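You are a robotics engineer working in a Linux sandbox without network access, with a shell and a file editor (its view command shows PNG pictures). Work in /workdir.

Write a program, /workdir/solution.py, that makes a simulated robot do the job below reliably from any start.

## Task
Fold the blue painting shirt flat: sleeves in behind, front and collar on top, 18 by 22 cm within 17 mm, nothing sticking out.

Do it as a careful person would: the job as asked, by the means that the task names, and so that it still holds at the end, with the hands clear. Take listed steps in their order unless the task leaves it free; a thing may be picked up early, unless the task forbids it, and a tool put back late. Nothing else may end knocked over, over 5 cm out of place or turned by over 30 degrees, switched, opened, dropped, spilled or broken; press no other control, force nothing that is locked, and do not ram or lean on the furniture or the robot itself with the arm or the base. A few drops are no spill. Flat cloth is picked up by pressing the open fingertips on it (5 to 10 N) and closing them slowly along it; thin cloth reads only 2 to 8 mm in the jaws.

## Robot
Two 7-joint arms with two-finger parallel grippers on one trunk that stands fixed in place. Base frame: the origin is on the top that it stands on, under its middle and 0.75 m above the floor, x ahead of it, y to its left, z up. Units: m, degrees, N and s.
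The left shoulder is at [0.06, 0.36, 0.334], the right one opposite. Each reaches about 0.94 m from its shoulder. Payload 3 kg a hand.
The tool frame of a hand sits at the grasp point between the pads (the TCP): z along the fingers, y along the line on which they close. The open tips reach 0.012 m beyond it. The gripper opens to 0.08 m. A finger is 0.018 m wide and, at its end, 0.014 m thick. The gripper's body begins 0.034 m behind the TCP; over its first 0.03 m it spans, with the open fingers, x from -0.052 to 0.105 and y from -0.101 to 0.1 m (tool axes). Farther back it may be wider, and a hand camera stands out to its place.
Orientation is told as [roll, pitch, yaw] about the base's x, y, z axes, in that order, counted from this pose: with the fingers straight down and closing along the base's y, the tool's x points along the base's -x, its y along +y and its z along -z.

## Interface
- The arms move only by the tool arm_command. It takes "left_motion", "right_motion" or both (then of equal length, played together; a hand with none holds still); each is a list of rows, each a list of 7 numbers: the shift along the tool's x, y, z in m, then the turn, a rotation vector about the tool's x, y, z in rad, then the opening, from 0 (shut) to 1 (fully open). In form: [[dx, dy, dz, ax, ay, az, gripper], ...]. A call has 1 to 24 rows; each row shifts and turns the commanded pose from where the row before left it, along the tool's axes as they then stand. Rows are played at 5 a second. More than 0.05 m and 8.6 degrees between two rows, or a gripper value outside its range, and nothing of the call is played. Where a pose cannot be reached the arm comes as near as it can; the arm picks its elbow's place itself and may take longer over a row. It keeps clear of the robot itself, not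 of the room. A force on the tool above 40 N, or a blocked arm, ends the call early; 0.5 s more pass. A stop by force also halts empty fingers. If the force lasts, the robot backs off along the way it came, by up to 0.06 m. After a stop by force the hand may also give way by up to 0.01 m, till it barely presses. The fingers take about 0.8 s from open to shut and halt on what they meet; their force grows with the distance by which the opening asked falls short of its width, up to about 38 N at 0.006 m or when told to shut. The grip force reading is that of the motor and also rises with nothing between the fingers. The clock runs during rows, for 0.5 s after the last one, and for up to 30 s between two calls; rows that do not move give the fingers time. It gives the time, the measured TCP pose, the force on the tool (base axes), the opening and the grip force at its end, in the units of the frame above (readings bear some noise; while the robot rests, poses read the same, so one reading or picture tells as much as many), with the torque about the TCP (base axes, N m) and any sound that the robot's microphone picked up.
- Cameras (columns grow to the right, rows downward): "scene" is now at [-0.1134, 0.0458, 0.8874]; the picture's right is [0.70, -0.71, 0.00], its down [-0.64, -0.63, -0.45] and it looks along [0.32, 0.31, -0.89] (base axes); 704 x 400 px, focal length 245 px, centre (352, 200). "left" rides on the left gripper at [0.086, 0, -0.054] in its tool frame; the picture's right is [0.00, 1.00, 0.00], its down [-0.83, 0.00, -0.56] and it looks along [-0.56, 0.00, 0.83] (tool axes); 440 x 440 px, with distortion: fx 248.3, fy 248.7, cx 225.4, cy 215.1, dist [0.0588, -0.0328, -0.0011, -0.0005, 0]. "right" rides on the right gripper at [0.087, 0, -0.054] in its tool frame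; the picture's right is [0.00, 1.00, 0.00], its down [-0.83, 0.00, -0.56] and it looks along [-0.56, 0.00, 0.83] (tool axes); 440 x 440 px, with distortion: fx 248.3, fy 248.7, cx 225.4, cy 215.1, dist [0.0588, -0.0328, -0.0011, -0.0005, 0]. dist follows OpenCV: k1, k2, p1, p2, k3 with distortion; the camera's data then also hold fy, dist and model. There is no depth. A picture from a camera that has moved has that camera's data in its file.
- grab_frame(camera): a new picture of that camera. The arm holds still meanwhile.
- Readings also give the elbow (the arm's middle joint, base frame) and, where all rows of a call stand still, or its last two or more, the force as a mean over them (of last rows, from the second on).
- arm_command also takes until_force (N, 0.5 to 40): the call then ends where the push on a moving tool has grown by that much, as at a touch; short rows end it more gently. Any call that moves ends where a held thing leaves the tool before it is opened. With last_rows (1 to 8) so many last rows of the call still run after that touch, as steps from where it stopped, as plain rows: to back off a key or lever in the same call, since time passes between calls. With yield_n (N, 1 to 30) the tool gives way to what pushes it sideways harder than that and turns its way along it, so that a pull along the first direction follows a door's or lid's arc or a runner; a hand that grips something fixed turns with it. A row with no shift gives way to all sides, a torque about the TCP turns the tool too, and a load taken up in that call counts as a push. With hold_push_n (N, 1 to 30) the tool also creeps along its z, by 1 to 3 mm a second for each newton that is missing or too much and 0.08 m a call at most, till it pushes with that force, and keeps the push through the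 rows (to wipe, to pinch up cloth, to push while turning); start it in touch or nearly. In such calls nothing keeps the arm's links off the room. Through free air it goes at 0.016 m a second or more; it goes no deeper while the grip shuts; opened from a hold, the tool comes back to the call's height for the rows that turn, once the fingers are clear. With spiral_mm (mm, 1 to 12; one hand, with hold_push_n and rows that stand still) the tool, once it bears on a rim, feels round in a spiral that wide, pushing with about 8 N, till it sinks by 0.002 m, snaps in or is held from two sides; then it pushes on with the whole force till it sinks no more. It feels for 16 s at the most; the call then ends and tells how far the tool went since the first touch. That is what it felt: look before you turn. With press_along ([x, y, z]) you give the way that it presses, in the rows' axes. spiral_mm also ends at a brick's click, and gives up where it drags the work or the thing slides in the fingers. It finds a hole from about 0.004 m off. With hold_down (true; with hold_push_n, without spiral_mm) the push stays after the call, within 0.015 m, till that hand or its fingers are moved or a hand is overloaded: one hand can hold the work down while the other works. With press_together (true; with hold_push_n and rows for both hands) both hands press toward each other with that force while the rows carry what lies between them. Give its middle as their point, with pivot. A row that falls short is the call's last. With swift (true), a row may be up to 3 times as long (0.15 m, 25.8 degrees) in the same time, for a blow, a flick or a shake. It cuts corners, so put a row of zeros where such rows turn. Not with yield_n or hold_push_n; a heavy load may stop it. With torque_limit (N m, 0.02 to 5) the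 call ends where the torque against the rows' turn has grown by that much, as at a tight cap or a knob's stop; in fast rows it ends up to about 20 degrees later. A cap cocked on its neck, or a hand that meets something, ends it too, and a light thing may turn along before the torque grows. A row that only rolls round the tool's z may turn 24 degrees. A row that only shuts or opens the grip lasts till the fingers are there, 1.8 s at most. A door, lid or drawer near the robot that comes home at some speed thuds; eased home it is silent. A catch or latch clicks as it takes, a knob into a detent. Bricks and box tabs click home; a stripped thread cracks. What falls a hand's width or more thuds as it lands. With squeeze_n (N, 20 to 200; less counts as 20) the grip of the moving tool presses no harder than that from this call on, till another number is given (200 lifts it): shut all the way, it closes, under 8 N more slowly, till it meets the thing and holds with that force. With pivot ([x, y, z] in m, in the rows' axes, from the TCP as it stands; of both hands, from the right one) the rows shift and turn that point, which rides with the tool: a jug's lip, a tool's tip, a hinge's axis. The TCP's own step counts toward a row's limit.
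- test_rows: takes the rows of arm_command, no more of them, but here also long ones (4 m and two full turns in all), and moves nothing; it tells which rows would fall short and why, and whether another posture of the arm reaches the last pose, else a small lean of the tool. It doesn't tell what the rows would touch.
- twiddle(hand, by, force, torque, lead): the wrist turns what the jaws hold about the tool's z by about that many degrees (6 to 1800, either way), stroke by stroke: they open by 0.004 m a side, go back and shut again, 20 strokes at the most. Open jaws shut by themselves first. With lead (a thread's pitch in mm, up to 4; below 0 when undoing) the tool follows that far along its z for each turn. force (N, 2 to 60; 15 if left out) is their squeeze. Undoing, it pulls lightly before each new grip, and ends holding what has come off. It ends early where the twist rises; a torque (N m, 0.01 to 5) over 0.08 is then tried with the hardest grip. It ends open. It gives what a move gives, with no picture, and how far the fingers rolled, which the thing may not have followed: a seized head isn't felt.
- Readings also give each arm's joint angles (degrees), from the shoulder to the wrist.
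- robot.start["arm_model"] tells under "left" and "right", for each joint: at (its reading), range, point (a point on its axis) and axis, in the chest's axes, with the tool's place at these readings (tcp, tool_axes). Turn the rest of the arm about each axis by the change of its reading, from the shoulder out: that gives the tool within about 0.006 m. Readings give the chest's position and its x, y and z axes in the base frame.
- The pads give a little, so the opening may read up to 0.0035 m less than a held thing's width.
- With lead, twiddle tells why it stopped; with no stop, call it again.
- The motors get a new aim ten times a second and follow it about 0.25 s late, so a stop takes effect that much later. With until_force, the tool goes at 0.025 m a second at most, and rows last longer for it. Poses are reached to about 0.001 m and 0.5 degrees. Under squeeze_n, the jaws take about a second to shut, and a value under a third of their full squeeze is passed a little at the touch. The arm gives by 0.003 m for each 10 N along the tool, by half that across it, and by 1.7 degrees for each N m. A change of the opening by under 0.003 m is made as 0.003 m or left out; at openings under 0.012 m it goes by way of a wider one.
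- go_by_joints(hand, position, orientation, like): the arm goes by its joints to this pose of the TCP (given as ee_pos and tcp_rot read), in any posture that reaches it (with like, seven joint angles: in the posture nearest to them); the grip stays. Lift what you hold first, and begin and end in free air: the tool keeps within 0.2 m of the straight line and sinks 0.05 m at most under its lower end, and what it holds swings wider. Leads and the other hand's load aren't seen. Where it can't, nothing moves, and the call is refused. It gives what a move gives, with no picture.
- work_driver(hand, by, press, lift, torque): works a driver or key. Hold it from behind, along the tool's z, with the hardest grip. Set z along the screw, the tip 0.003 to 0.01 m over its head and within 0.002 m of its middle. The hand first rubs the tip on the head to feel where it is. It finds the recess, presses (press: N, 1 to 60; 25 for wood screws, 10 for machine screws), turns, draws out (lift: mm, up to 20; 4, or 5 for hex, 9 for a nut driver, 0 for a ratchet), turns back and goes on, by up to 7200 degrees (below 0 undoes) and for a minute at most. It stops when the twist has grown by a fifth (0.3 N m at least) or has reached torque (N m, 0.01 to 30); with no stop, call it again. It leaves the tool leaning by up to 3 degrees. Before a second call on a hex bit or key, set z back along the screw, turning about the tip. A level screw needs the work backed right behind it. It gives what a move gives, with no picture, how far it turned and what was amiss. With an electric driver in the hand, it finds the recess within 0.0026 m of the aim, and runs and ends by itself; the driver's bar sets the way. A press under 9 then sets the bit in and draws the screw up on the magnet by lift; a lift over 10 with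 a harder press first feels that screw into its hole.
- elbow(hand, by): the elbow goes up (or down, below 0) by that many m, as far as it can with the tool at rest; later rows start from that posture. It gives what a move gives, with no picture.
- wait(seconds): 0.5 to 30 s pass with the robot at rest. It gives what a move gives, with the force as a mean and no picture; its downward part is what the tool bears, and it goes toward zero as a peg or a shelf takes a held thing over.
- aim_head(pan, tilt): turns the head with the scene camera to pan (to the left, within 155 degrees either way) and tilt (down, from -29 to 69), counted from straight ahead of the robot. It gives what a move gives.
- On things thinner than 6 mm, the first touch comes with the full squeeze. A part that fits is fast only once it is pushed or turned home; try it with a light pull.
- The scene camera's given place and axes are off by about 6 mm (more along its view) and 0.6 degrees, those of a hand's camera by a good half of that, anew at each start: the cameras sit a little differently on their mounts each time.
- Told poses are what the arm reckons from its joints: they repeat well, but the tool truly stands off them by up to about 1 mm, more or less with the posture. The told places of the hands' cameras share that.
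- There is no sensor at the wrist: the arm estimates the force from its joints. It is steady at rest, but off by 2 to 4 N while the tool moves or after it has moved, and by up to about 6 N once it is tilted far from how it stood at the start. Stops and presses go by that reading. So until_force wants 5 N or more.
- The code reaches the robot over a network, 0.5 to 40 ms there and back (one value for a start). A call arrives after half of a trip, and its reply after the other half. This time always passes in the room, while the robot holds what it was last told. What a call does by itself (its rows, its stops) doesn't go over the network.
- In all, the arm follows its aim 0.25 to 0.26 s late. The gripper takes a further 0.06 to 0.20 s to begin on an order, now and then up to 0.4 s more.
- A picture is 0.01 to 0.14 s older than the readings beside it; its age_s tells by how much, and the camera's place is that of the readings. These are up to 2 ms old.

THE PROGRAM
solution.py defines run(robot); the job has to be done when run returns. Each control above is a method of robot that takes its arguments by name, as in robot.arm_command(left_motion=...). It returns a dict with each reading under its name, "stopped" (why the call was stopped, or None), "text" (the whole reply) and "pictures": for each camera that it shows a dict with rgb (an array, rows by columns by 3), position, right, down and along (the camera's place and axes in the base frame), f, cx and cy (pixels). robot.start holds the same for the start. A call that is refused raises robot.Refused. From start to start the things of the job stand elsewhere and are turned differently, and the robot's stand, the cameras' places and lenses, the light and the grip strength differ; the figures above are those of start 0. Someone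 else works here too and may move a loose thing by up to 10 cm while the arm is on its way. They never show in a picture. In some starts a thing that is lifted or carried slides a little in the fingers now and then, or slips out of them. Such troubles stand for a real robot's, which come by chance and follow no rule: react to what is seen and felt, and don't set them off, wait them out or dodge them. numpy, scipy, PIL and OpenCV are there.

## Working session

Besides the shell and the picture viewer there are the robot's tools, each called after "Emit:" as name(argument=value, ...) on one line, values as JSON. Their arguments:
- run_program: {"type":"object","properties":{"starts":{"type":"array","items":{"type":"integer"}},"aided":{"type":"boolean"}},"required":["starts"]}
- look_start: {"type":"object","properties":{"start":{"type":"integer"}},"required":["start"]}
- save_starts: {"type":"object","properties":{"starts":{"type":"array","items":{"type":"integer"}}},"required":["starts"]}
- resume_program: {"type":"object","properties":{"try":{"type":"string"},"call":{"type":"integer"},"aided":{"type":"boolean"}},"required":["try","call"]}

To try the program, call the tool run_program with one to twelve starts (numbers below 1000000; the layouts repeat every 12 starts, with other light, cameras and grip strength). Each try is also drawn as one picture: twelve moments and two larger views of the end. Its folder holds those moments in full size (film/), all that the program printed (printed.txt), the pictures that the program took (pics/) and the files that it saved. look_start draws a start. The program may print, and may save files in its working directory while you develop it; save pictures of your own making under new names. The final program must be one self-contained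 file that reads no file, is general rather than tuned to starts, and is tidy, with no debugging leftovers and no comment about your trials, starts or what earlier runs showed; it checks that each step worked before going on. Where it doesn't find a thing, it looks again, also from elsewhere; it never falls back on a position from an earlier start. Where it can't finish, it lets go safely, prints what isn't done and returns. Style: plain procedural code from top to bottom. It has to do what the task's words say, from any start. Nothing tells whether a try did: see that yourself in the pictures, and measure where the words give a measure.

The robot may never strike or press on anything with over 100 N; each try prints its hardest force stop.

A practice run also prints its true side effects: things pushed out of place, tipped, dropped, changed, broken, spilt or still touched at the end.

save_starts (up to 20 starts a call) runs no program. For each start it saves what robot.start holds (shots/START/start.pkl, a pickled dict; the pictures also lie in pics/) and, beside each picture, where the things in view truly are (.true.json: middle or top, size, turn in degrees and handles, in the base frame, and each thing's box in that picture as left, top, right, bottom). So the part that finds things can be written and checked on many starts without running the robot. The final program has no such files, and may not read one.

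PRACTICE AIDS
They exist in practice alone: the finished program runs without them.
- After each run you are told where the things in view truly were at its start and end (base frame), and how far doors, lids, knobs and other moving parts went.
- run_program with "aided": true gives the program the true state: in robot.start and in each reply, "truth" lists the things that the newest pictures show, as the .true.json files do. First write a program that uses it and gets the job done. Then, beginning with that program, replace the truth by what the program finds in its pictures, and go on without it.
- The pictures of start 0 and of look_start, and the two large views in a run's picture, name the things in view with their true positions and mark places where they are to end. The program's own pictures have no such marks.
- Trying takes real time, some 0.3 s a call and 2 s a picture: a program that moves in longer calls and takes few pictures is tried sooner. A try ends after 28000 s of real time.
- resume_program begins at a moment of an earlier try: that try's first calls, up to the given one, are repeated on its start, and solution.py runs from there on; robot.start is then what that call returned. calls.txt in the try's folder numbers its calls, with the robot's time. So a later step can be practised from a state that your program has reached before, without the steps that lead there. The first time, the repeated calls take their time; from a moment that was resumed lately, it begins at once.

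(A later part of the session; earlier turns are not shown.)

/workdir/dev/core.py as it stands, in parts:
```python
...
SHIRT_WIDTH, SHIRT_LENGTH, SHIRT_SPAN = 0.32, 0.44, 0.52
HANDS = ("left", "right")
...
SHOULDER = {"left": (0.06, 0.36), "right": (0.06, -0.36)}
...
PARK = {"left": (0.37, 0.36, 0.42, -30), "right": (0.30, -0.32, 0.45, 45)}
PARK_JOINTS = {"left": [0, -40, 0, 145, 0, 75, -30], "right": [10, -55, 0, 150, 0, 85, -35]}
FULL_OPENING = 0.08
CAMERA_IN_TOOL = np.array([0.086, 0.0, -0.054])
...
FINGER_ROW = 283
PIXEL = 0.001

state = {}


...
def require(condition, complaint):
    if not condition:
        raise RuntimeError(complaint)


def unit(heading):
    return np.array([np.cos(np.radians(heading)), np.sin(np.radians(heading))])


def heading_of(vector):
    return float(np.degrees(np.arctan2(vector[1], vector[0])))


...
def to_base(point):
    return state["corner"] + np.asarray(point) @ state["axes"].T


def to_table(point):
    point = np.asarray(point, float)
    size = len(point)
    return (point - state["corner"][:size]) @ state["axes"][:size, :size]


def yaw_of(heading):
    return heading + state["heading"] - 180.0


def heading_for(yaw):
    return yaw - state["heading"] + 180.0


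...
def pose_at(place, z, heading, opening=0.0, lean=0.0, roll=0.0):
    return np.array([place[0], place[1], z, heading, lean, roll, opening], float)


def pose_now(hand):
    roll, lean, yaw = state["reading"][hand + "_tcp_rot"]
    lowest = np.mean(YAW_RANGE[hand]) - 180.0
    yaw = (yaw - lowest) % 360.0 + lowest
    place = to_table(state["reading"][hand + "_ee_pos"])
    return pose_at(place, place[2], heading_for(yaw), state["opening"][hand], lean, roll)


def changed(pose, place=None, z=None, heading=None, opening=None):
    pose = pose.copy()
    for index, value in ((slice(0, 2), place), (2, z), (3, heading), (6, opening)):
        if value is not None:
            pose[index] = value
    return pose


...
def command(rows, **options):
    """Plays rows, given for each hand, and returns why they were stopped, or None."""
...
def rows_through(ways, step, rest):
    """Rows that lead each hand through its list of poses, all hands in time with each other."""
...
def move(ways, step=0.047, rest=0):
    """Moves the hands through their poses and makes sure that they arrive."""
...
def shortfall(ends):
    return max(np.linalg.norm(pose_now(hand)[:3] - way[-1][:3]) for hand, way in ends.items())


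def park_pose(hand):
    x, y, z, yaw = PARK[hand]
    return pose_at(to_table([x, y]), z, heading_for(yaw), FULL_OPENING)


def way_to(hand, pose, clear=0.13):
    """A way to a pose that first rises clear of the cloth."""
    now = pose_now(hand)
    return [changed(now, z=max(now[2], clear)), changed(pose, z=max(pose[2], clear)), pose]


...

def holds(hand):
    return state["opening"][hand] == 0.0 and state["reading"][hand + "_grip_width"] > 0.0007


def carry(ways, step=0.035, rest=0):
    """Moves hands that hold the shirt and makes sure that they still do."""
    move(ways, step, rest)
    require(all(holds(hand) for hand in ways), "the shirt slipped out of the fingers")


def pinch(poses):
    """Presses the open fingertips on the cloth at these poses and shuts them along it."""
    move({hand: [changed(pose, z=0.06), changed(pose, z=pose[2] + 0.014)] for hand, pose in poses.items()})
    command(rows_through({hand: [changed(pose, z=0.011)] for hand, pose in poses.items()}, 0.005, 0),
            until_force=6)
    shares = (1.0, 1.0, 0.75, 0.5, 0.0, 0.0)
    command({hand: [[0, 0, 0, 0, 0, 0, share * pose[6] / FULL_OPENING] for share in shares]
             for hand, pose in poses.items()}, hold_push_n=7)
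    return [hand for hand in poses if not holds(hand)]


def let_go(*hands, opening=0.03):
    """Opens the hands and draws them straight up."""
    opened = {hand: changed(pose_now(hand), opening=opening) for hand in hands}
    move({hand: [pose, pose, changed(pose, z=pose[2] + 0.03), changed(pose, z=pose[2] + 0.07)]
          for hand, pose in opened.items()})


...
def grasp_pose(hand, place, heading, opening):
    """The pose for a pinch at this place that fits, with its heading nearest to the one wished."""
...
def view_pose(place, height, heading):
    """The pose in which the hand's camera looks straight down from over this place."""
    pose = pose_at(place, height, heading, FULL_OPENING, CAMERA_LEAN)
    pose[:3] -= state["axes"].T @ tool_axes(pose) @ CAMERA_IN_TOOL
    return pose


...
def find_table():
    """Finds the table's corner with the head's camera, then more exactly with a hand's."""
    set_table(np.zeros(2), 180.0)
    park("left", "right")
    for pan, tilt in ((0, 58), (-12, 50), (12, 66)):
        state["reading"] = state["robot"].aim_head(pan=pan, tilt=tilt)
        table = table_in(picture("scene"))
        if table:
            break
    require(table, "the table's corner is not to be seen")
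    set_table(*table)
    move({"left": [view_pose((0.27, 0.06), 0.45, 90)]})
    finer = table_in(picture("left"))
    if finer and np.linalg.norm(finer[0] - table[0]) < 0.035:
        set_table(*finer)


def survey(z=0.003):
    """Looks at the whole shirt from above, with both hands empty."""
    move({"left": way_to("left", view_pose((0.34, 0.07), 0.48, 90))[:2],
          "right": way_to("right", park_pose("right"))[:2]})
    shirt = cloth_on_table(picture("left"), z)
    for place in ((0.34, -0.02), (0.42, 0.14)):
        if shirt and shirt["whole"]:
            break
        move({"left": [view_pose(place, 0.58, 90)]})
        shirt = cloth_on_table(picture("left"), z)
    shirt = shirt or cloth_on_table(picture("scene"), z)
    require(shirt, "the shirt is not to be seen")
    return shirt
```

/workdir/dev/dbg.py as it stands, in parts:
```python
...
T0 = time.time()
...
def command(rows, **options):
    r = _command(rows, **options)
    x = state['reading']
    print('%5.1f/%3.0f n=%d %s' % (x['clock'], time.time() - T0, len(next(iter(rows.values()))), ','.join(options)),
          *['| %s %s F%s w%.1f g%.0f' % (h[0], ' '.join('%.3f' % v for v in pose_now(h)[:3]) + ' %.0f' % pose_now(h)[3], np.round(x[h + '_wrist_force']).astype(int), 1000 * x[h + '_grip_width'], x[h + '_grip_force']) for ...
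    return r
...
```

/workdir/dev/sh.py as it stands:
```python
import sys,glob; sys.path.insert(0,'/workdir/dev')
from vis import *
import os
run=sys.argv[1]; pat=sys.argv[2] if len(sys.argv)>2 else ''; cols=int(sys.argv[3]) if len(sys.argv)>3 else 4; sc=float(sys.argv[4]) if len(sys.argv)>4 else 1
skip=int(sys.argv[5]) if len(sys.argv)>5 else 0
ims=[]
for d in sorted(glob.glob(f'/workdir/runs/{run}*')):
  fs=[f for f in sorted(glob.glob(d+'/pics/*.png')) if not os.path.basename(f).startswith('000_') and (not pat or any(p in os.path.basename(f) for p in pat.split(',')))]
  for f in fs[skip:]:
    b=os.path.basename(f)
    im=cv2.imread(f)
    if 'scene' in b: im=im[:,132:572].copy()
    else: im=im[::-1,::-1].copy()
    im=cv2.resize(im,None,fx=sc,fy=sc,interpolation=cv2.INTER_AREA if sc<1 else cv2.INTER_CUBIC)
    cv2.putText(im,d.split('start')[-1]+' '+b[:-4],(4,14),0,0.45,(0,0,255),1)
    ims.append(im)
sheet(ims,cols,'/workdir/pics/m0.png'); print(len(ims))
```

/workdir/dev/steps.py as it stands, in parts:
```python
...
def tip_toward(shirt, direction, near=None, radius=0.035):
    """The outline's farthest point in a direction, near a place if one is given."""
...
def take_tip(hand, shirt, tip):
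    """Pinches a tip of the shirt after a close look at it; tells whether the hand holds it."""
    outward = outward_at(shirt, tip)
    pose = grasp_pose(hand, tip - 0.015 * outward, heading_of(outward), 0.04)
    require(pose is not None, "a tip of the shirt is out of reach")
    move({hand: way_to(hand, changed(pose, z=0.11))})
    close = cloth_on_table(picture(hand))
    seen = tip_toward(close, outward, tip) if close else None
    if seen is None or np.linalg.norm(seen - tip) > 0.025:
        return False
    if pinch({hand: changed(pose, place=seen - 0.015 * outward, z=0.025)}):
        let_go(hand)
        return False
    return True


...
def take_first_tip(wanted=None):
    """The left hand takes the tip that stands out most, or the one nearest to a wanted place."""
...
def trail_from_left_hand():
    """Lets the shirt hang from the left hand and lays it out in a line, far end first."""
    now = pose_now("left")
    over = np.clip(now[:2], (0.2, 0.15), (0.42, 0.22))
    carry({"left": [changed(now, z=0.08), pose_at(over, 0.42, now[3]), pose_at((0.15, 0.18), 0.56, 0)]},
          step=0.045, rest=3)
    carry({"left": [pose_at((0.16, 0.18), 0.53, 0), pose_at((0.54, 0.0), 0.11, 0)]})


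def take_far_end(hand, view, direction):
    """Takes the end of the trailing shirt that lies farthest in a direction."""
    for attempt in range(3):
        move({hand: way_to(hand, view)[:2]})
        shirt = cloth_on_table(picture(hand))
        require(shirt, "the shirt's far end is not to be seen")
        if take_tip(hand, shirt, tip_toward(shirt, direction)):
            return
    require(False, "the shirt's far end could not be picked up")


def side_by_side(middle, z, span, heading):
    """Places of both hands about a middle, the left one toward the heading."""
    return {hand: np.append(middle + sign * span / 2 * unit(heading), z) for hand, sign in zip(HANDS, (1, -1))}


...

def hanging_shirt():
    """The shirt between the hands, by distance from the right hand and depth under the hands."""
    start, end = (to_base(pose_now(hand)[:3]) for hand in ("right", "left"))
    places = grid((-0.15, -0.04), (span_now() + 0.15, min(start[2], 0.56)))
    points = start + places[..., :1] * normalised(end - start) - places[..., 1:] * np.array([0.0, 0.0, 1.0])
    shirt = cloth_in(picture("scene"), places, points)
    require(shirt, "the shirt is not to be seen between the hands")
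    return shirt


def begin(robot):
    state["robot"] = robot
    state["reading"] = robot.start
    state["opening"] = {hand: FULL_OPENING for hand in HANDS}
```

```bash
cd /workdir; python - <<'EOF'
import re
s=open('dev/core.py').read()
a=s.index('def park_pose(hand):'); b=s.index('def holds(hand):')
s=s[:a]+'''def swing(hand, pose):
    """Takes a hand to a pose in free air by its joints, which leaves the arm in its plain posture."""
    tcp, yaw = to_base(pose[:3]), yaw_of(pose[3])
    side = 1 if hand == "right" else -1
    azimuth = heading_of(tcp[:2] - SHOULDER[hand])
    try:
        state["reading"] = state["robot"].go_by_joints(
            hand=hand, position=tcp.tolist(), orientation=[pose[5], pose[4], (yaw + 180) % 360 - 180],
            like=[side * azimuth, -10, 0, 130, 0, 60, side * (azimuth - yaw)])
    except state["robot"].Refused:
        move({hand: [changed(pose, opening=state["opening"][hand])]})
    require(shortfall({hand: [pose]}) < 0.02, "a hand fell short of its aim")


def go_to(hand, pose, clear=0.15):
    """Takes an empty hand to a pose, or to a point clear of the cloth over it."""
    now = pose_now(hand)
    if now[2] < clear - 0.01:
        move({hand: [changed(now, z=clear)]})
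    pose = changed(pose, z=max(pose[2], clear))
    if np.abs(pose - pose_now(hand))[:3].max() > 0.005 or np.abs(pose - pose_now(hand))[3:6].max() > 2:
        swing(hand, pose)


def park(*hands):
    for hand in hands:
        x, y, z, yaw = PARK[hand]
        go_to(hand, pose_at(to_table([x, y]), z, heading_for(yaw)))


'''+s[b:]
s=s.replace('PARK_JOINTS = {"left": [0, -40, 0, 145, 0, 75, -30], "right": [10, -55, 0, 150, 0, 85, -35]}\n','')
s=s.replace('''    move({"left": [view_pose((0.27, 0.06), 0.45, 90)]})
''','''    go_to("left", view_pose((0.27, 0.06), 0.45, 90))
''')
s=s.replace('''    move({"left": way_to("left", view_pose((0.34, 0.07), 0.48, 90))[:2],
          "right": way_to("right", park_pose("right"))[:2]})
''','''    park("right")
    go_to("left", view_pose((0.34, 0.07), 0.48, 90))
''')
s=s.replace('''        move({"left": [view_pose(place, 0.58, 90)]})''','''        go_to("left", view_pose(place, 0.58, 90))''')
open('dev/core.py','w').write(s)

s=open('dev/steps.py').read()
s=s.replace('''    pose = grasp_pose(hand, tip - 0.015 * outward, heading_of(outward), 0.04)
    require(pose is not None, "a tip of the shirt is out of reach")
    move({hand: way_to(hand, changed(pose, z=0.11))})
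''','''    pose = grasp_pose(hand, tip - INSET * outward, heading_of(outward), PINCH_OPENING)
    require(pose is not None, "a tip of the shirt is out of reach")
    go_to(hand, pose)
    move({hand: [changed(pose, z=0.10)]})
''')
s=s.replace("place=seen - 0.015 * outward, z=0.025","place=seen - INSET * outward, z=0.02")
s=s.replace('''    carry({"left": [changed(now, z=0.08), pose_at(over, 0.42, now[3]), pose_at((0.15, 0.18), 0.56, 0)]},
          step=0.045, rest=3)
    carry({"left": [pose_at((0.16, 0.18), 0.53, 0), pose_at((0.54, 0.0), 0.11, 0)]})
''','''    carry({"left": [changed(now, z=0.08), changed(now, place=over, z=0.45)]}, step=0.045)
    swing("left", pose_at((0.15, 0.19), 0.56, -20))
    carry({"left": [pose_at((0.16, 0.19), 0.53, -20), pose_at((0.54, 0.02), 0.11, -20, lean=15)]})
''')
s=s.replace("        move({hand: way_to(hand, view)[:2]})\n","        go_to(hand, view)\n")
a=s.index('def side_by_side'); b=s.index('def hanging_shirt')
s=s[:a]+'''def pair(middle, z, span, across, leans=(0.0, 0.0)):
    """Poses of both hands about a middle, the left one toward the heading across, cameras outward."""
    return {hand: pose_at(middle + span / 2 * unit(heading), z, heading, lean=lean)
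            for hand, heading, lean in zip(HANDS, (across, across + 180.0), leans)}


def through(*pairs):
    return {hand: [poses[hand] for poses in pairs] for hand in HANDS}


def span_now():
    return np.linalg.norm(pose_now("left")[:3] - pose_now("right")[:3])


def hold_up():
    """Holds the shirt up before the head's camera, pulled taut between the hands."""
    middle, across = to_table([0.35, -0.01]), heading_for(-90.0)
    raised = {hand: changed(pose_now(hand), z=max(pose_now(hand)[2], 0.11)) for hand in HANDS}
    carry(through(raised, pair(middle, 0.52, min(span_now(), 0.42), across)), step=0.04)
    command(rows_through(through(pair(middle, 0.52, SHIRT_SPAN, across)), 0.01, 0), until_force=5)
    carry(through(pair(middle, 0.52, span_now() - 0.012, across)), rest=2)


def lay_out_lower_edge(depth):
    """Lays the lowest part of the held shirt flat by the free edge, and the rest behind it."""
    span = span_now()
    u, leans = 0.105 + span / 2, (20, 20)
    carry(through(pair((u, 0.05), depth + 0.05, span, 0, leans)), rest=2)
    carry(through(pair((u, 0.06), depth, span, 0, leans), pair((u, 0.10), depth - 0.02, span, 0, leans),
                  pair((u - 0.01, 0.20), depth - 0.13, span - 0.04, 0, leans),
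                  pair((u - 0.02, 0.21), 0.07, span - 0.1, 0, leans)))


def hem_corners(shirt):
    """The corners of the edge that lies nearest to the table's free edge, for each hand."""
    return {"left": tip_toward(shirt, unit(-60)), "right": tip_toward(shirt, unit(-120))}


def take_hem():
    shirt = survey()
    corners = hem_corners(shirt)
    hem = corners["left"] - corners["right"]
    print("hem", corners, np.linalg.norm(hem))
    require(abs(np.linalg.norm(hem) - SHIRT_WIDTH) < 0.05, "the hem does not lie open")
    across = heading_of(hem)
    middle = (corners["left"] + corners["right"]) / 2 + INSET * unit(across + 90)
    poses = pair(middle, 0.014, np.linalg.norm(hem) - 0.028, across)
    poses = {hand: changed(pose, opening=PINCH_OPENING) for hand, pose in poses.items()}
    for hand in HANDS:
        go_to(hand, poses[hand])
    require(not pinch(poses), "the hem could not be picked up")
    return middle, across


def lay_flat(middle, across):
    """Lifts the shirt by its hem and lays it down flat, with the hem toward the wall."""
    span = SHIRT_WIDTH - 0.032
    start = np.array([0.47, 0.19])
    turns = [pair(middle + share * (start - middle), 0.50, span, across + share * (-90 - across))
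             for share in (0.33, 0.67, 1.0)]
    carry(through(pair(middle, 0.05, span_now(), across), pair(middle + (0, 0.06), 0.40, span, across), *turns),
          step=0.04, rest=3)
    carry(through(pair((0.50, 0.19), 0.45, span, -90), pair((0.49, 0.19), 0.40, span, -90, (0, 10)),
                  pair((0.30, 0.19), 0.21, span, -90, (0, 25)), pair((0.125, 0.19), 0.03, span, -90, (0, 25))),
          step=0.03)
    let_go(*HANDS)


'''+s[b:]
open('dev/steps.py','w').write(s)
s=open('dev/core.py').read()
s=s.replace("PIXEL = 0.001\n","PIXEL = 0.001\nPINCH_OPENING = 0.024\nINSET = 0.009\n")
s=s.replace("shares = (1.0, 1.0, 0.75, 0.5, 0.0, 0.0)","shares = (1.0, 1.0, 0.6, 0.0, 0.0)")
open('dev/core.py','w').write(s)

s=open('dev/dbg.py').read()
s=s.replace("F%s w%.1f g%.0f' % (","F%s w%.1f g%.0f J3=%.0f' % (").replace("x[h + '_grip_force'])","x[h + '_grip_force'], x[h + '_joint angles'][2])")
s+='''
_swing = swing
def swing(hand, pose):
    _swing(hand, pose)
    x = state['reading']
    print('%5.1f/%3.0f swing' % (x['clock'], time.time() - T0), hand, np.round(pose_now(hand), 3).tolist(), x[hand + '_joint angles'], x['stopped'] or '', '' if 'go_by' in x['text'] or True else 'X')
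'''
open('dev/dbg.py','w').write(s)
EOF
cat > dev/e1.py <<'EOF'
def run(robot):
    begin(robot)
    find_table()
    take_first_tip()
    trail_from_left_hand()
    take_far_end("right", view_pose((0.22, 0.14), 0.30, 90), unit(155))
    hold_up()
    s = hanging_shirt()
    print('span', span_now(), s['area'], s['print'], s['outline'].max(0))
    if span_now() < 0.43: return
    lay_out_lower_edge(s['outline'].max(0)[1])
    let_go(*HANDS)
    lay_flat(*take_hem())
    survey()
EOF
cat > dev/mk.sh <<'EOF'
#!/bin/sh
cd /workdir; cat dev/core.py dev/steps.py dev/dbg.py dev/$1.py > solution.py; python -c "import solution"; python -m pyflakes solution.py 2>/dev/null | grep -v redefinition; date
EOF
chmod +x dev/mk.sh; dev/mk.sh e1
```

```text
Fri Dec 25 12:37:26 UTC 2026
```

Emit:
run_program(starts=[0,1,3,4,5,7], aided=true)

```text
start 0: the program crashed; ended at 77 s after 43 calls; force stops 1, the hardest at 40 N; side effects: none; picture: runs/015_start0/film.png
truly, at the start (base frame, m): blue painting shirt middle [0.295, 0.14, 0.022], its own corners (two of the hem, then the upper outer ends) [[0.301, 0.196, 0.003], [0.298, 0.134, 0.002], [0.225, 0.143, 0.001], [0.416, 0.12, 0.002]], the middle of its top edge [0.302, 0.083, 0.002], 22% lying open
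truly, at the end (base frame, m): blue painting shirt middle [0.381, -0.018, 0.014], its own corners (two of the hem, then the upper outer ends) [[0.365, 0.136, 0.011], [0.531, -0.097, 0.001], [0.535, -0.168, 0.001], [0.199, 0.152, 0.006]], the middle of its top edge [0.346, -0.014, 0.005], 40% lying open
] 0.44 0.107
 55.9/218 n=2  | r 0.161 0.192 0.034 146 F[-1 -1  0] w24.0 g0 J3=14 
 57.6/226 n=5 until_force | r 0.161 0.193 0.015 146 F[-2  0  3] w24.0 g1 J3=13 stopped in row 5 (right hand): the force on the tool changed by as much as was asked; the commanded 
 59.6/236 n=5 hold_push_n | r 0.160 0.191 0.014 146 F[0 0 7] w2.6 g38 J3=13 
 63.2/257 n=15  | l 0.489 0.060 0.520 -45 F[ 0 -1 -2] w1.9 g38 J3=-8 | r 0.196 0.355 0.518 135 F[0 0 0] w2.4 g38 J3=14 
 66.1/268 n=6 until_force | l 0.522 0.029 0.519 -45 F[ 0 -4  1] w1.9 g38 J3=-11 | r 0.163 0.388 0.520 135 F[0 5 1] w2.4 g38 J3=9 stopped in row 6 (left hand): the force on the tool changed by as much as was asked; the commanded p
 67.2/273 n=3  | l 0.517 0.033 0.520 -45 F[-1  0 -1] w1.9 g38 J3=-11 | r 0.168 0.386 0.520 135 F[-1  0 -2] w2.4 g38 J3=10 
      truth scene [[0.405, 0.148, 0.224], [0.214, 0.35, 0.253], [0.146, 0.365, 0.459], [0.518, 0.03, 0.501], [0.34, 0.204, 0.405]] 0.16 0.515
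span 0.496500322255686 0.09712 0.0 [0.492 0.31 ]
 70.5/286 n=13  | l 0.602 0.050 0.360 -0 F[ 1 -3  1] w1.9 g38 J3=0 | r 0.107 0.049 0.361 180 F[-3  2  0] w2.4 g38 J3=24 
 73.6/301 n=13  | l 0.532 0.210 0.070 0 F[-1  0  0] w1.9 g38 J3=21 | r 0.133 0.210 0.070 180 F[0 0 1] w2.4 g38 J3=14 
 75.3/308 n=4  | l 0.532 0.211 0.141 0 F[-2  1 -1] w29.9 g0 J3=21 | r 0.134 0.210 0.141 180 F[0 0 0] w30.3 g0 J3=19 
Traceback (most recent call last):
  File "solution.py", line 572, in run
    lay_flat(*take_hem())
              ~~~~~~~~^^
  File "solution.py", line 482, in take_hem
    shirt = survey()
  File "solution.py", line 353, in survey
    park("right")
    ~~~~^^^^^^^^^
  File "solution.py", line 178, in park
    go_to(hand, pose_at(to_table([x, y]), z, heading_for(yaw)))
    ~~~~~^^^^^^^^^^^^^^^^^^^^^^^^^^^^^^^^^^^^^^^^^^^^^^^^^^^^^^
  File "solution.py", line 172, in go_to
    swing(hand, pose)
    ~~~~~^^^^^^^^^^^^
  File "solution.py", line 557, in swing
    _swing(hand, pose)
    ~~~~~~^^^^^^^^^^^^
  File "solution.py", line 162, in swing
    require(shortfall({hand: [pose]}) < 0.02, "a hand fell short of its aim")
    ~~~~~~~^^^^^^^^^^^^^^^^^^^^^^^^^^^^^^^^^^^^^^^^^^^^^^^^^^^^^^^^^^^^^^^^^^
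  File "solution.py", line 35, in require
    raise RuntimeError(complaint)
RuntimeError: a hand fell short of its aim

start 1: the program ran to its end; ended at 99 s after 50 calls; force stops 0; side effects: none; picture: runs/015_start1/film.png
truly, at the start (base frame, m): blue painting shirt middle [0.315, 0.122, 0.022], its own corners (two of the hem, then the upper outer ends) [[0.333, 0.174, 0.003], [0.317, 0.115, 0.002], [0.248, 0.14, 0.001], [0.429, 0.075, 0.002]], the middle of its top edge [0.31, 0.064, 0.002], 22% lying open
truly, at the end (base frame, m): blue painting shirt middle [0.362, -0.013, 0.006], its own corners (two of the hem, then the upper outer ends) [[0.63, -0.056, 0.005], [0.405, -0.277, 0.003], [0.184, -0.085, 0.001], [0.423, 0.162, 0.001]], the middle of its top edge [0.233, 0.122, 0.007], 90% lying open
1.8 g43 J3=-1 | r 0.104 0.049 0.415 179 F[ 0 -1 -1] w1.8 g43 J3=-20 
 59.0/216 n=14  | l 0.542 0.209 0.070 0 F[-1  0 -1] w1.8 g44 J3=23 | r 0.133 0.210 0.070 180 F[0 0 0] w1.8 g44 J3=-26 
 60.8/224 n=4  | l 0.542 0.209 0.140 0 F[ 1 -2 -1] w30.0 g0 J3=23 | r 0.133 0.211 0.140 180 F[ 1  1 -2] w29.7 g0 J3=-25 
 63.3/226 swing right [0.155, 0.461, 0.45, 90.0, 0.1, -0.3, 0.03] [9.7, -58.9, -0.1, 147.9, -0.3, 90.8, -35.3]  
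 64.0/226 n=1  | l 0.543 0.209 0.150 0 F[ 2  0 -3] w30.0 g0 J3=23 
 66.2/228 swing left [0.34, 0.029, 0.387, 90.0, 33.8, 0.0, 0.03] [45.7, -6.2, -26.1, 118.1, 27.8, 83.8, 58.0]  
      truth left [[0.512, 0.098, 0.002], [0.217, 0.098, 0.003], [0.113, 0.232, 0.009], [0.586, 0.217, 0.015], [0.345, 0.149, 0.006]] 0.43 0.043
hem {'left': array([0.505 , 0.0998]), 'right': array([0.208 , 0.0958])} 0.2970269348055827
 68.9/230 swing left [0.491, 0.108, 0.15, 0.7, 0.1, -0.1, 0.03] [7.5, -21.3, 37.0, 169.7, 25.9, 30.3, -24.5]  
 71.7/233 swing right [0.222, 0.105, 0.15, 180.8, 0.1, -0.1, 0.03] [35.0, 17.1, 2.3, 125.5, -1.3, 37.4, -97.5]  
 73.5/235 n=3  | l 0.491 0.109 0.028 1 F[2 0 0] w24.0 g0 J3=13 | r 0.222 0.105 0.028 181 F[ 0 -1  1] w23.7 g0 J3=1 
 75.0/241 n=4 until_force | l 0.491 0.109 0.015 1 F[0 3 4] w23.7 g0 J3=8 | r 0.222 0.105 0.016 181 F[1 0 0] w23.7 g0 J3=1 stopped in row 4 (left hand): the force on the tool changed by as much as was asked; the commanded p
 77.1/251 n=5 hold_push_n | l 0.491 0.109 0.015 1 F[ 0  3 10] w2.1 g43 J3=6 | r 0.222 0.105 0.015 181 F[ 1 -1  7] w2.7 g43 J3=1 
 83.1/281 n=24  | l 0.466 0.046 0.498 -90 F[1 0 0] w2.1 g43 J3=4 | r 0.471 0.332 0.496 90 F[1 0 0] w2.7 g43 J3=29 
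 84.0/286 n=2  | l 0.466 0.046 0.498 -90 F[1 0 0] w2.1 g43 J3=4 | r 0.471 0.331 0.496 90 F[ 1  0 -1] w2.7 g43 J3=29 
 89.0/307 n=22  | l 0.125 0.047 0.030 -90 F[ 1 -2  0] w2.1 g43 J3=8 | r 0.126 0.334 0.031 90 F[ 0  1 -1] w2.7 g43 J3=12 
 90.7/312 n=4  | l 0.125 0.046 0.101 -90 F[1 0 0] w30.0 g0 J3=9 | r 0.126 0.333 0.101 90 F[ 0  0 -2] w29.7 g0 J3=15 
 91.6/312 n=2  | r 0.126 0.333 0.150 90 F[ 1  1 -2] w29.7 g0 J3=16 
 94.0/313 swing right [0.155, 0.461, 0.45, 89.9, -0.2, 0.1, 0.03] [9.8, -58.8, -0.3, 147.8, 0.0, 90.9, -35.3]  
 94.9/314 n=2  | l 0.125 0.046 0.149 -90 F[2 0 0] w30.0 g0 J3=10 
 99.2/316 swing left [0.341, 0.029, 0.387, 89.8, 34.0, -0.2, 0.03] [45.2, -6.2, -25.7, 118.2, 28.0, 83.8, 57.7]  
      truth left [[0.108, 0.041, 0.005], [0.111, 0.356, 0.003], [0.403, 0.377, 0.001], [0.409, 0.033, 0.001], [0.515, 0.196, 0.007]] 0.9 0.03

start 3: the program crashed; ended at 75 s after 40 calls; force stops 0; side effects: smock is still touched; picture: runs/015_start3/film.png
truly, at the start (base frame, m): blue painting shirt middle [0.298, 0.084, 0.022], its own corners (two of the hem, then the upper outer ends) [[0.317, 0.136, 0.003], [0.3, 0.077, 0.002], [0.231, 0.103, 0.001], [0.411, 0.035, 0.002]], the middle of its top edge [0.292, 0.026, 0.002], 22% lying open
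truly, at the end (base frame, m): blue painting shirt middle [0.36, -0.068, 0.013], its own corners (two of the hem, then the upper outer ends) [[0.341, 0.097, 0.001], [0.515, -0.127, 0.001], [0.52, -0.189, 0.001], [0.184, 0.109, 0.008]], the middle of its top edge [0.332, -0.055, 0.006], 41% lying open
d p
 50.9/186 n=3  | l 0.506 -0.016 0.520 -45 F[ 2 -1 -1] w2.2 g38 J3=-18 | r 0.172 0.321 0.519 135 F[0 0 0] w2.8 g38 J3=-1 
      truth scene [[0.392, 0.097, 0.215], [0.197, 0.306, 0.243], [0.146, 0.313, 0.445], [0.506, -0.016, 0.506], [0.323, 0.148, 0.4]] 0.14 0.517
span 0.47460030552033994 0.09762699999999999 3.2e-05 [0.478 0.31 ]
 53.9/202 n=12  | l 0.579 0.050 0.359 -0 F[ 5 -2  0] w2.2 g38 J3=-4 | r 0.106 0.049 0.360 180 F[-2  1 -2] w2.8 g38 J3=3 
 57.0/221 n=13  | l 0.510 0.208 0.070 0 F[0 1 1] w2.2 g38 J3=13 | r 0.132 0.209 0.071 180 F[ 1  1 -2] w2.8 g38 J3=-2 
 58.7/229 n=4  | l 0.509 0.209 0.140 0 F[ 1 -2 -1] w30.1 g0 J3=14 | r 0.133 0.209 0.140 180 F[ 2 -1 -1] w29.8 g0 J3=2 
 61.0/233 swing right [0.156, 0.407, 0.45, 90.06, 0.0, 0.0, 0.03] [9.9, -58.9, -0.2, 147.9, -0.2, 90.9, -35.5]  
 63.0/235 swing left [0.34, 0.028, 0.388, 89.96, 34.1, -0.1, 0.03] [52.8, -10.7, -26.7, 123.1, 28.0, 79.3, 63.6]  
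      truth left [[0.419, 0.078, 0.002], [0.138, 0.119, 0.002], [0.092, 0.169, 0.001], [0.542, 0.185, 0.008], [0.321, 0.201, 0.006]] 0.42 0.05
hem {'left': array([0.4155    , 0.08416667]), 'right': array([0.1295 , 0.11075])} 0.28723278644874617
 65.4/237 swing left [0.402, 0.095, 0.15, -5.54, -0.1, 0.1, 0.03] [51.7, -4.2, -7.0, 155.7, -1.4, 28.3, -4.5]  
 68.0/239 swing right [0.144, 0.118, 0.15, 174.56, 0.0, 0.1, 0.03] [6.0, 11.4, 21.2, 135.3, -7.4, 34.3, -96.7]  
 69.2/241 n=3  | l 0.403 0.094 0.028 -5 F[ 0 -1  1] w24.2 g0 J3=-2 | r 0.144 0.119 0.029 175 F[0 0 0] w23.9 g0 J3=13 
 70.6/247 n=4 until_force | l 0.401 0.094 0.016 -5 F[1 0 2] w24.2 g0 J3=-2 | r 0.144 0.118 0.017 175 F[1 0 1] w23.9 g0 J3=13 stopped in row 4 (left hand): the force on the tool changed by as much as was asked; the commanded p
 75.2/267 n=5 hold_push_n | l 0.401 0.095 0.015 -5 F[2 1 7] w0.0 g22 J3=-2 | r 0.145 0.117 0.016 175 F[ 1 -1  7] w1.9 g38 J3=12 
Traceback (most recent call last):
  File "solution.py", line 572, in run
    lay_flat(*take_hem())
              ~~~~~~~~^^
  File "solution.py", line 493, in take_hem
    require(not pinch(poses), "the hem could not be picked up")
    ~~~~~~~^^^^^^^^^^^^^^^^^^^^^^^^^^^^^^^^^^^^^^^^^^^^^^^^^^^^
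  File "solution.py", line 35, in require
    raise RuntimeError(complaint)
RuntimeError: the hem could not be picked up

start 4: the program crashed; ended at 71 s after 37 calls; force stops 0; side effects: none; picture: runs/015_start4/film.png
truly, at the start (base frame, m): blue painting shirt middle [0.165, 0.003, 0.022], its own corners (two of the hem, then the upper outer ends) [[0.175, 0.058, 0.003], [0.167, -0.004, 0.002], [0.095, 0.013, 0.001], [0.284, -0.028, 0.002]], the middle of its top edge [0.166, -0.055, 0.002], 22% lying open
truly, at the end (base frame, m): blue painting shirt middle [0.309, -0.064, 0.009], its own corners (two of the hem, then the upper outer ends) [[0.388, 0.022, 0.007], [0.439, -0.229, 0.005], [0.515, -0.051, 0.001], [0.09, 0.083, 0.012]], the middle of its top edge [0.301, 0.079, 0.002], 54% lying open
.333, 0.095, 0.004]] 0.43 0.107
 41.6/139 n=2  | r 0.183 0.256 0.035 156 F[ 1 -2  0] w23.7 g0 J3=14 
 43.3/148 n=5 until_force | r 0.184 0.256 0.015 156 F[0 0 6] w23.7 g0 J3=4 stopped in row 5 (right hand): the force on the tool changed by as much as was asked; the commanded 
 49.9/181 n=5 hold_push_n | r 0.185 0.257 0.015 156 F[0 0 7] w5.7 g4 J3=4 
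 53.8/203 n=14  | l 0.485 -0.036 0.521 -45 F[ 0  1 -1] w2.1 g28 J3=-21 | r 0.187 0.257 0.519 135 F[0 1 0] w1.8 g28 J3=26 
 56.4/214 n=6 until_force | l 0.520 -0.071 0.520 -45 F[ 2 -3  1] w2.1 g28 J3=-23 | r 0.152 0.294 0.520 135 F[0 1 1] w1.8 g28 J3=20 
 57.5/218 n=3  | l 0.516 -0.067 0.520 -45 F[0 0 0] w2.1 g28 J3=-23 | r 0.157 0.291 0.520 135 F[0 2 0] w1.8 g28 J3=21 
      truth scene [[0.317, 0.134, 0.294], [0.135, 0.273, 0.454], [0.2, 0.217, 0.277], [0.514, -0.075, 0.502], [0.388, 0.055, 0.319]] 0.18 0.514
span 0.5068003354379315 0.075477 2e-06 [0.508 0.226]
 60.5/232 n=12  | l 0.611 0.051 0.276 -0 F[ 4 -1  1] w2.1 g28 J3=-5 | r 0.106 0.049 0.276 180 F[ 1  2 -1] w1.8 g28 J3=54 
 63.5/247 n=11  | l 0.542 0.209 0.069 0 F[2 2 1] w2.1 g28 J3=-64 | r 0.134 0.210 0.069 180 F[ 1 -1  0] w1.8 g28 J3=41 
 65.4/256 n=4  | l 0.542 0.209 0.139 0 F[ 0  0 -1] w29.9 g0 J3=-61 | r 0.133 0.210 0.140 180 F[ 0  0 -2] w29.9 g0 J3=46 
 67.8/257 swing right [0.152, 0.366, 0.45, 89.829, -0.2, -0.1, 0.03] [9.7, -58.9, -0.2, 148.0, -0.1, 90.7, -35.1]  
 68.5/258 n=1  | l 0.542 0.209 0.150 0 F[ 3  0 -3] w29.9 g0 J3=-59 
 71.3/259 swing left [0.34, 0.028, 0.387, 89.729, 34.0, -0.3, 0.03] [52.6, -13.0, -21.7, 126.3, 29.1, 76.2, 66.7]  
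      truth left [[0.332, 0.062, 0.007], [0.119, 0.203, 0.005], [0.191, 0.024, 0.001], [0.586, 0.23, 0.012], [0.434, 0.084, 0.002]] 0.54 0.048
hem {'left': array([0.4045 , 0.04775]), 'right': array([0.1835 , 0.01875])} 0.22289459392277758
Traceback (most recent call last):
  File "solution.py", line 572, in run
    lay_flat(*take_hem())
              ~~~~~~~~^^
  File "solution.py", line 486, in take_hem
    require(abs(np.linalg.norm(hem) - SHIRT_WIDTH) < 0.05, "the hem does not lie open")
    ~~~~~~~^^^^^^^^^^^^^^^^^^^^^^^^^^^^^^^^^^^^^^^^^^^^^^^^^^^^^^^^^^^^^^^^^^^^^^^^^^^^
  File "solution.py", line 35, in require
    raise RuntimeError(complaint)
RuntimeError: the hem does not lie open

start 5: the program ran to its end; ended at 99 s after 49 calls; force stops 0; side effects: none; picture: runs/015_start5/film.png
truly, at the start (base frame, m): blue painting shirt middle [0.22, 0.077, 0.022], its own corners (two of the hem, then the upper outer ends) [[0.237, 0.13, 0.003], [0.221, 0.07, 0.002], [0.152, 0.095, 0.001], [0.334, 0.032, 0.002]], the middle of its top edge [0.215, 0.02, 0.002], 22% lying open
truly, at the end (base frame, m): blue painting shirt middle [0.329, -0.047, 0.005], its own corners (two of the hem, then the upper outer ends) [[0.602, -0.085, 0.008], [0.379, -0.304, 0.002], [0.161, -0.098, 0.004], [0.388, 0.132, 0.001]], the middle of its top edge [0.194, 0.092, 0.002], 90% lying open
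5 0.126627 0.0076 [0.512 0.362]
 54.6/201 n=11  | l 0.613 0.050 0.412 -0 F[0 0 0] w2.1 g38 J3=-3 | r 0.104 0.050 0.412 180 F[-1  2  0] w1.8 g38 J3=-17 
 57.9/219 n=14  | l 0.545 0.210 0.070 0 F[0 1 0] w2.1 g38 J3=19 | r 0.134 0.210 0.070 180 F[0 0 1] w2.1 g38 J3=-23 
 59.6/228 n=4  | l 0.544 0.210 0.140 0 F[0 1 1] w30.1 g0 J3=19 | r 0.134 0.211 0.141 180 F[0 0 0] w30.1 g0 J3=-20 
 62.0/232 swing right [0.156, 0.415, 0.45, 90.0, -0.1, -0.1, 0.03] [9.9, -59.0, -0.2, 147.9, -0.2, 90.8, -35.2]  
 64.0/233 swing left [0.339, 0.029, 0.387, 90.2, 34.1, 0.3, 0.03] [52.5, -9.7, -27.2, 122.0, 28.0, 80.2, 63.0]  
      truth left [[0.518, 0.095, 0.002], [0.219, 0.091, 0.003], [0.114, 0.202, 0.016], [0.585, 0.224, 0.006], [0.349, 0.165, 0.006]] 0.45 0.043
hem {'left': array([0.5175 , 0.09575]), 'right': array([0.2112, 0.0868])} 0.3064307303453749
 66.8/236 swing left [0.503, 0.105, 0.15, 1.6, 0.0, 0.0, 0.03] [13.3, -25.3, 41.5, 171.8, 32.3, 31.9, -19.8]  
 69.6/238 swing right [0.225, 0.096, 0.15, 181.8, 0.2, 0.1, 0.03] [13.2, 13.3, 23.4, 133.0, -9.4, 35.3, -93.0]  
 71.6/241 n=3  | l 0.503 0.104 0.028 2 F[1 2 2] w24.1 g0 J3=14 | r 0.225 0.096 0.027 182 F[0 0 1] w24.1 g0 J3=15 
 73.2/247 n=4 until_force | l 0.503 0.104 0.015 2 F[1 0 4] w24.1 g0 J3=8 | r 0.225 0.096 0.016 182 F[0 1 3] w24.1 g0 J3=14 stopped in row 4 (left hand): the force on the tool changed by as much as was asked; the commanded p
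 75.3/257 n=5 hold_push_n | l 0.504 0.105 0.015 2 F[0 0 7] w2.4 g38 J3=8 | r 0.225 0.096 0.016 182 F[-1  0  7] w2.4 g38 J3=14 
 81.6/283 n=24  | l 0.477 0.047 0.499 -84 F[1 1 1] w2.1 g38 J3=0 | r 0.448 0.326 0.497 96 F[1 0 0] w2.1 g38 J3=36 
 83.0/287 n=4  | l 0.470 0.048 0.499 -90 F[-1  0  0] w2.1 g38 J3=-1 | r 0.470 0.335 0.498 90 F[0 0 0] w2.1 g38 J3=38 
 88.0/305 n=22  | l 0.125 0.046 0.031 -90 F[1 0 1] w2.4 g38 J3=1 | r 0.125 0.332 0.030 90 F[0 1 0] w2.1 g38 J3=125 
 89.9/310 n=4  | l 0.124 0.047 0.101 -90 F[1 1 1] w30.4 g0 J3=2 | r 0.125 0.332 0.100 90 F[1 0 1] w30.1 g0 J3=101 
 90.8/311 n=2  | r 0.125 0.331 0.150 90 F[1 0 0] w30.1 g0 J3=81 
 93.9/313 swing right [0.156, 0.414, 0.45, 90.2, 0.1, -0.2, 0.03] [9.8, -58.7, -0.1, 147.8, -0.2, 90.8, -35.4]  
 94.8/314 n=2  | l 0.124 0.047 0.150 -90 F[1 1 2] w30.4 g0 J3=2 
 99.2/316 swing left [0.341, 0.029, 0.388, 89.8, 33.9, -0.3, 0.03] [50.5, -9.9, -25.3, 122.4, 28.2, 79.9, 62.5]  
      truth left [[0.109, 0.035, 0.008], [0.111, 0.347, 0.002], [0.411, 0.356, 0.004], [0.413, 0.033, 0.001], [0.522, 0.198, 0.002]] 0.9 0.029

start 7: the program crashed; ended at 63 s after 35 calls; force stops 1, the hardest at 40 N; side effects: none; picture: runs/015_start7/film.png
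truly, at the start (base frame, m): blue painting shirt middle [0.217, 0.022, 0.022], its own corners (two of the hem, then the upper outer ends) [[0.254, 0.064, 0.003], [0.216, 0.015, 0.002], [0.162, 0.066, 0.001], [0.303, -0.066, 0.002]], the middle of its top edge [0.189, -0.028, 0.002], 22% lying open
truly, at the end (base frame, m): blue painting shirt middle [0.293, -0.071, 0.015], its own corners (two of the hem, then the upper outer ends) [[0.261, 0.12, 0.002], [0.461, -0.099, 0.004], [0.43, -0.253, 0.006], [0.11, 0.09, 0.017]], the middle of its top edge [0.308, -0.053, 0.006], 42% lying open
0.002], [0.127, 0.142, 0.001], [0.547, 0.009, 0.097], [0.346, 0.067, 0.002]] 0.32 0.103
 42.7/136 n=2  | r 0.120 0.140 0.034 184 F[ 0 -1  2] w23.8 g0 J3=-30 
 44.4/145 n=5 until_force | r 0.121 0.139 0.019 185 F[0 0 3] w23.8 g0 J3=-30 stopped in row 5 (right hand): the force on the tool changed by as much as was asked; the commanded 
 46.4/156 n=5 hold_push_n | r 0.120 0.139 0.018 185 F[ 1 -1  7] w1.8 g30 J3=-29 
 49.9/174 n=14  | l 0.496 -0.033 0.519 -45 F[0 0 0] w1.5 g30 J3=-10 | r 0.199 0.265 0.518 135 F[ 0  0 -1] w1.8 g30 J3=-12 
 52.4/185 n=5 until_force | l 0.530 -0.069 0.520 -45 F[ 0 -3  0] w1.5 g30 J3=-14 | r 0.163 0.297 0.520 135 F[ 0  0 -2] w1.8 g30 J3=-16 
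 53.6/190 n=3  | l 0.526 -0.064 0.520 -45 F[ 0 -1  1] w1.5 g30 J3=-13 | r 0.166 0.294 0.520 135 F[ 0 -1 -1] w1.8 g30 J3=-15 
      truth scene [[0.444, 0.026, 0.189], [0.234, 0.228, 0.202], [0.175, 0.294, 0.491], [0.524, -0.073, 0.505], [0.325, 0.092, 0.422]] 0.17 0.515
span 0.5068008879234527 0.114743 0.00783 [0.507 0.344]
 56.4/204 n=11  | l 0.612 0.050 0.394 0 F[1 1 0] w1.5 g30 J3=8 | r 0.105 0.050 0.395 180 F[-2 -1  0] w1.8 g30 J3=-22 
 59.8/220 n=14  | l 0.541 0.211 0.071 -0 F[0 1 1] w1.5 g30 J3=36 | r 0.134 0.210 0.070 180 F[-1 -1  2] w1.8 g30 J3=-27 
 61.5/227 n=4  | l 0.542 0.211 0.141 -0 F[2 0 0] w30.5 g0 J3=37 | r 0.135 0.210 0.140 180 F[ 2 -3  0] w29.7 g0 J3=-24 
Traceback (most recent call last):
  File "solution.py", line 572, in run
    lay_flat(*take_hem())
              ~~~~~~~~^^
  File "solution.py", line 482, in take_hem
    shirt = survey()
  File "solution.py", line 353, in survey
    park("right")
    ~~~~^^^^^^^^^
  File "solution.py", line 178, in park
    go_to(hand, pose_at(to_table([x, y]), z, heading_for(yaw)))
    ~~~~~^^^^^^^^^^^^^^^^^^^^^^^^^^^^^^^^^^^^^^^^^^^^^^^^^^^^^^
  File "solution.py", line 172, in go_to
    swing(hand, pose)
    ~~~~~^^^^^^^^^^^^
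  File "solution.py", line 557, in swing
    _swing(hand, pose)
    ~~~~~~^^^^^^^^^^^^
  File "solution.py", line 162, in swing
    require(shortfall({hand: [pose]}) < 0.02, "a hand fell short of its aim")
    ~~~~~~~^^^^^^^^^^^^^^^^^^^^^^^^^^^^^^^^^^^^^^^^^^^^^^^^^^^^^^^^^^^^^^^^^^
  File "solution.py", line 35, in require
    raise RuntimeError(complaint)
RuntimeError: a hand fell short of its aim
```

```bash
cd /workdir; python dev/sh.py 015 '' 7 0.6 3
```

```text
32
```

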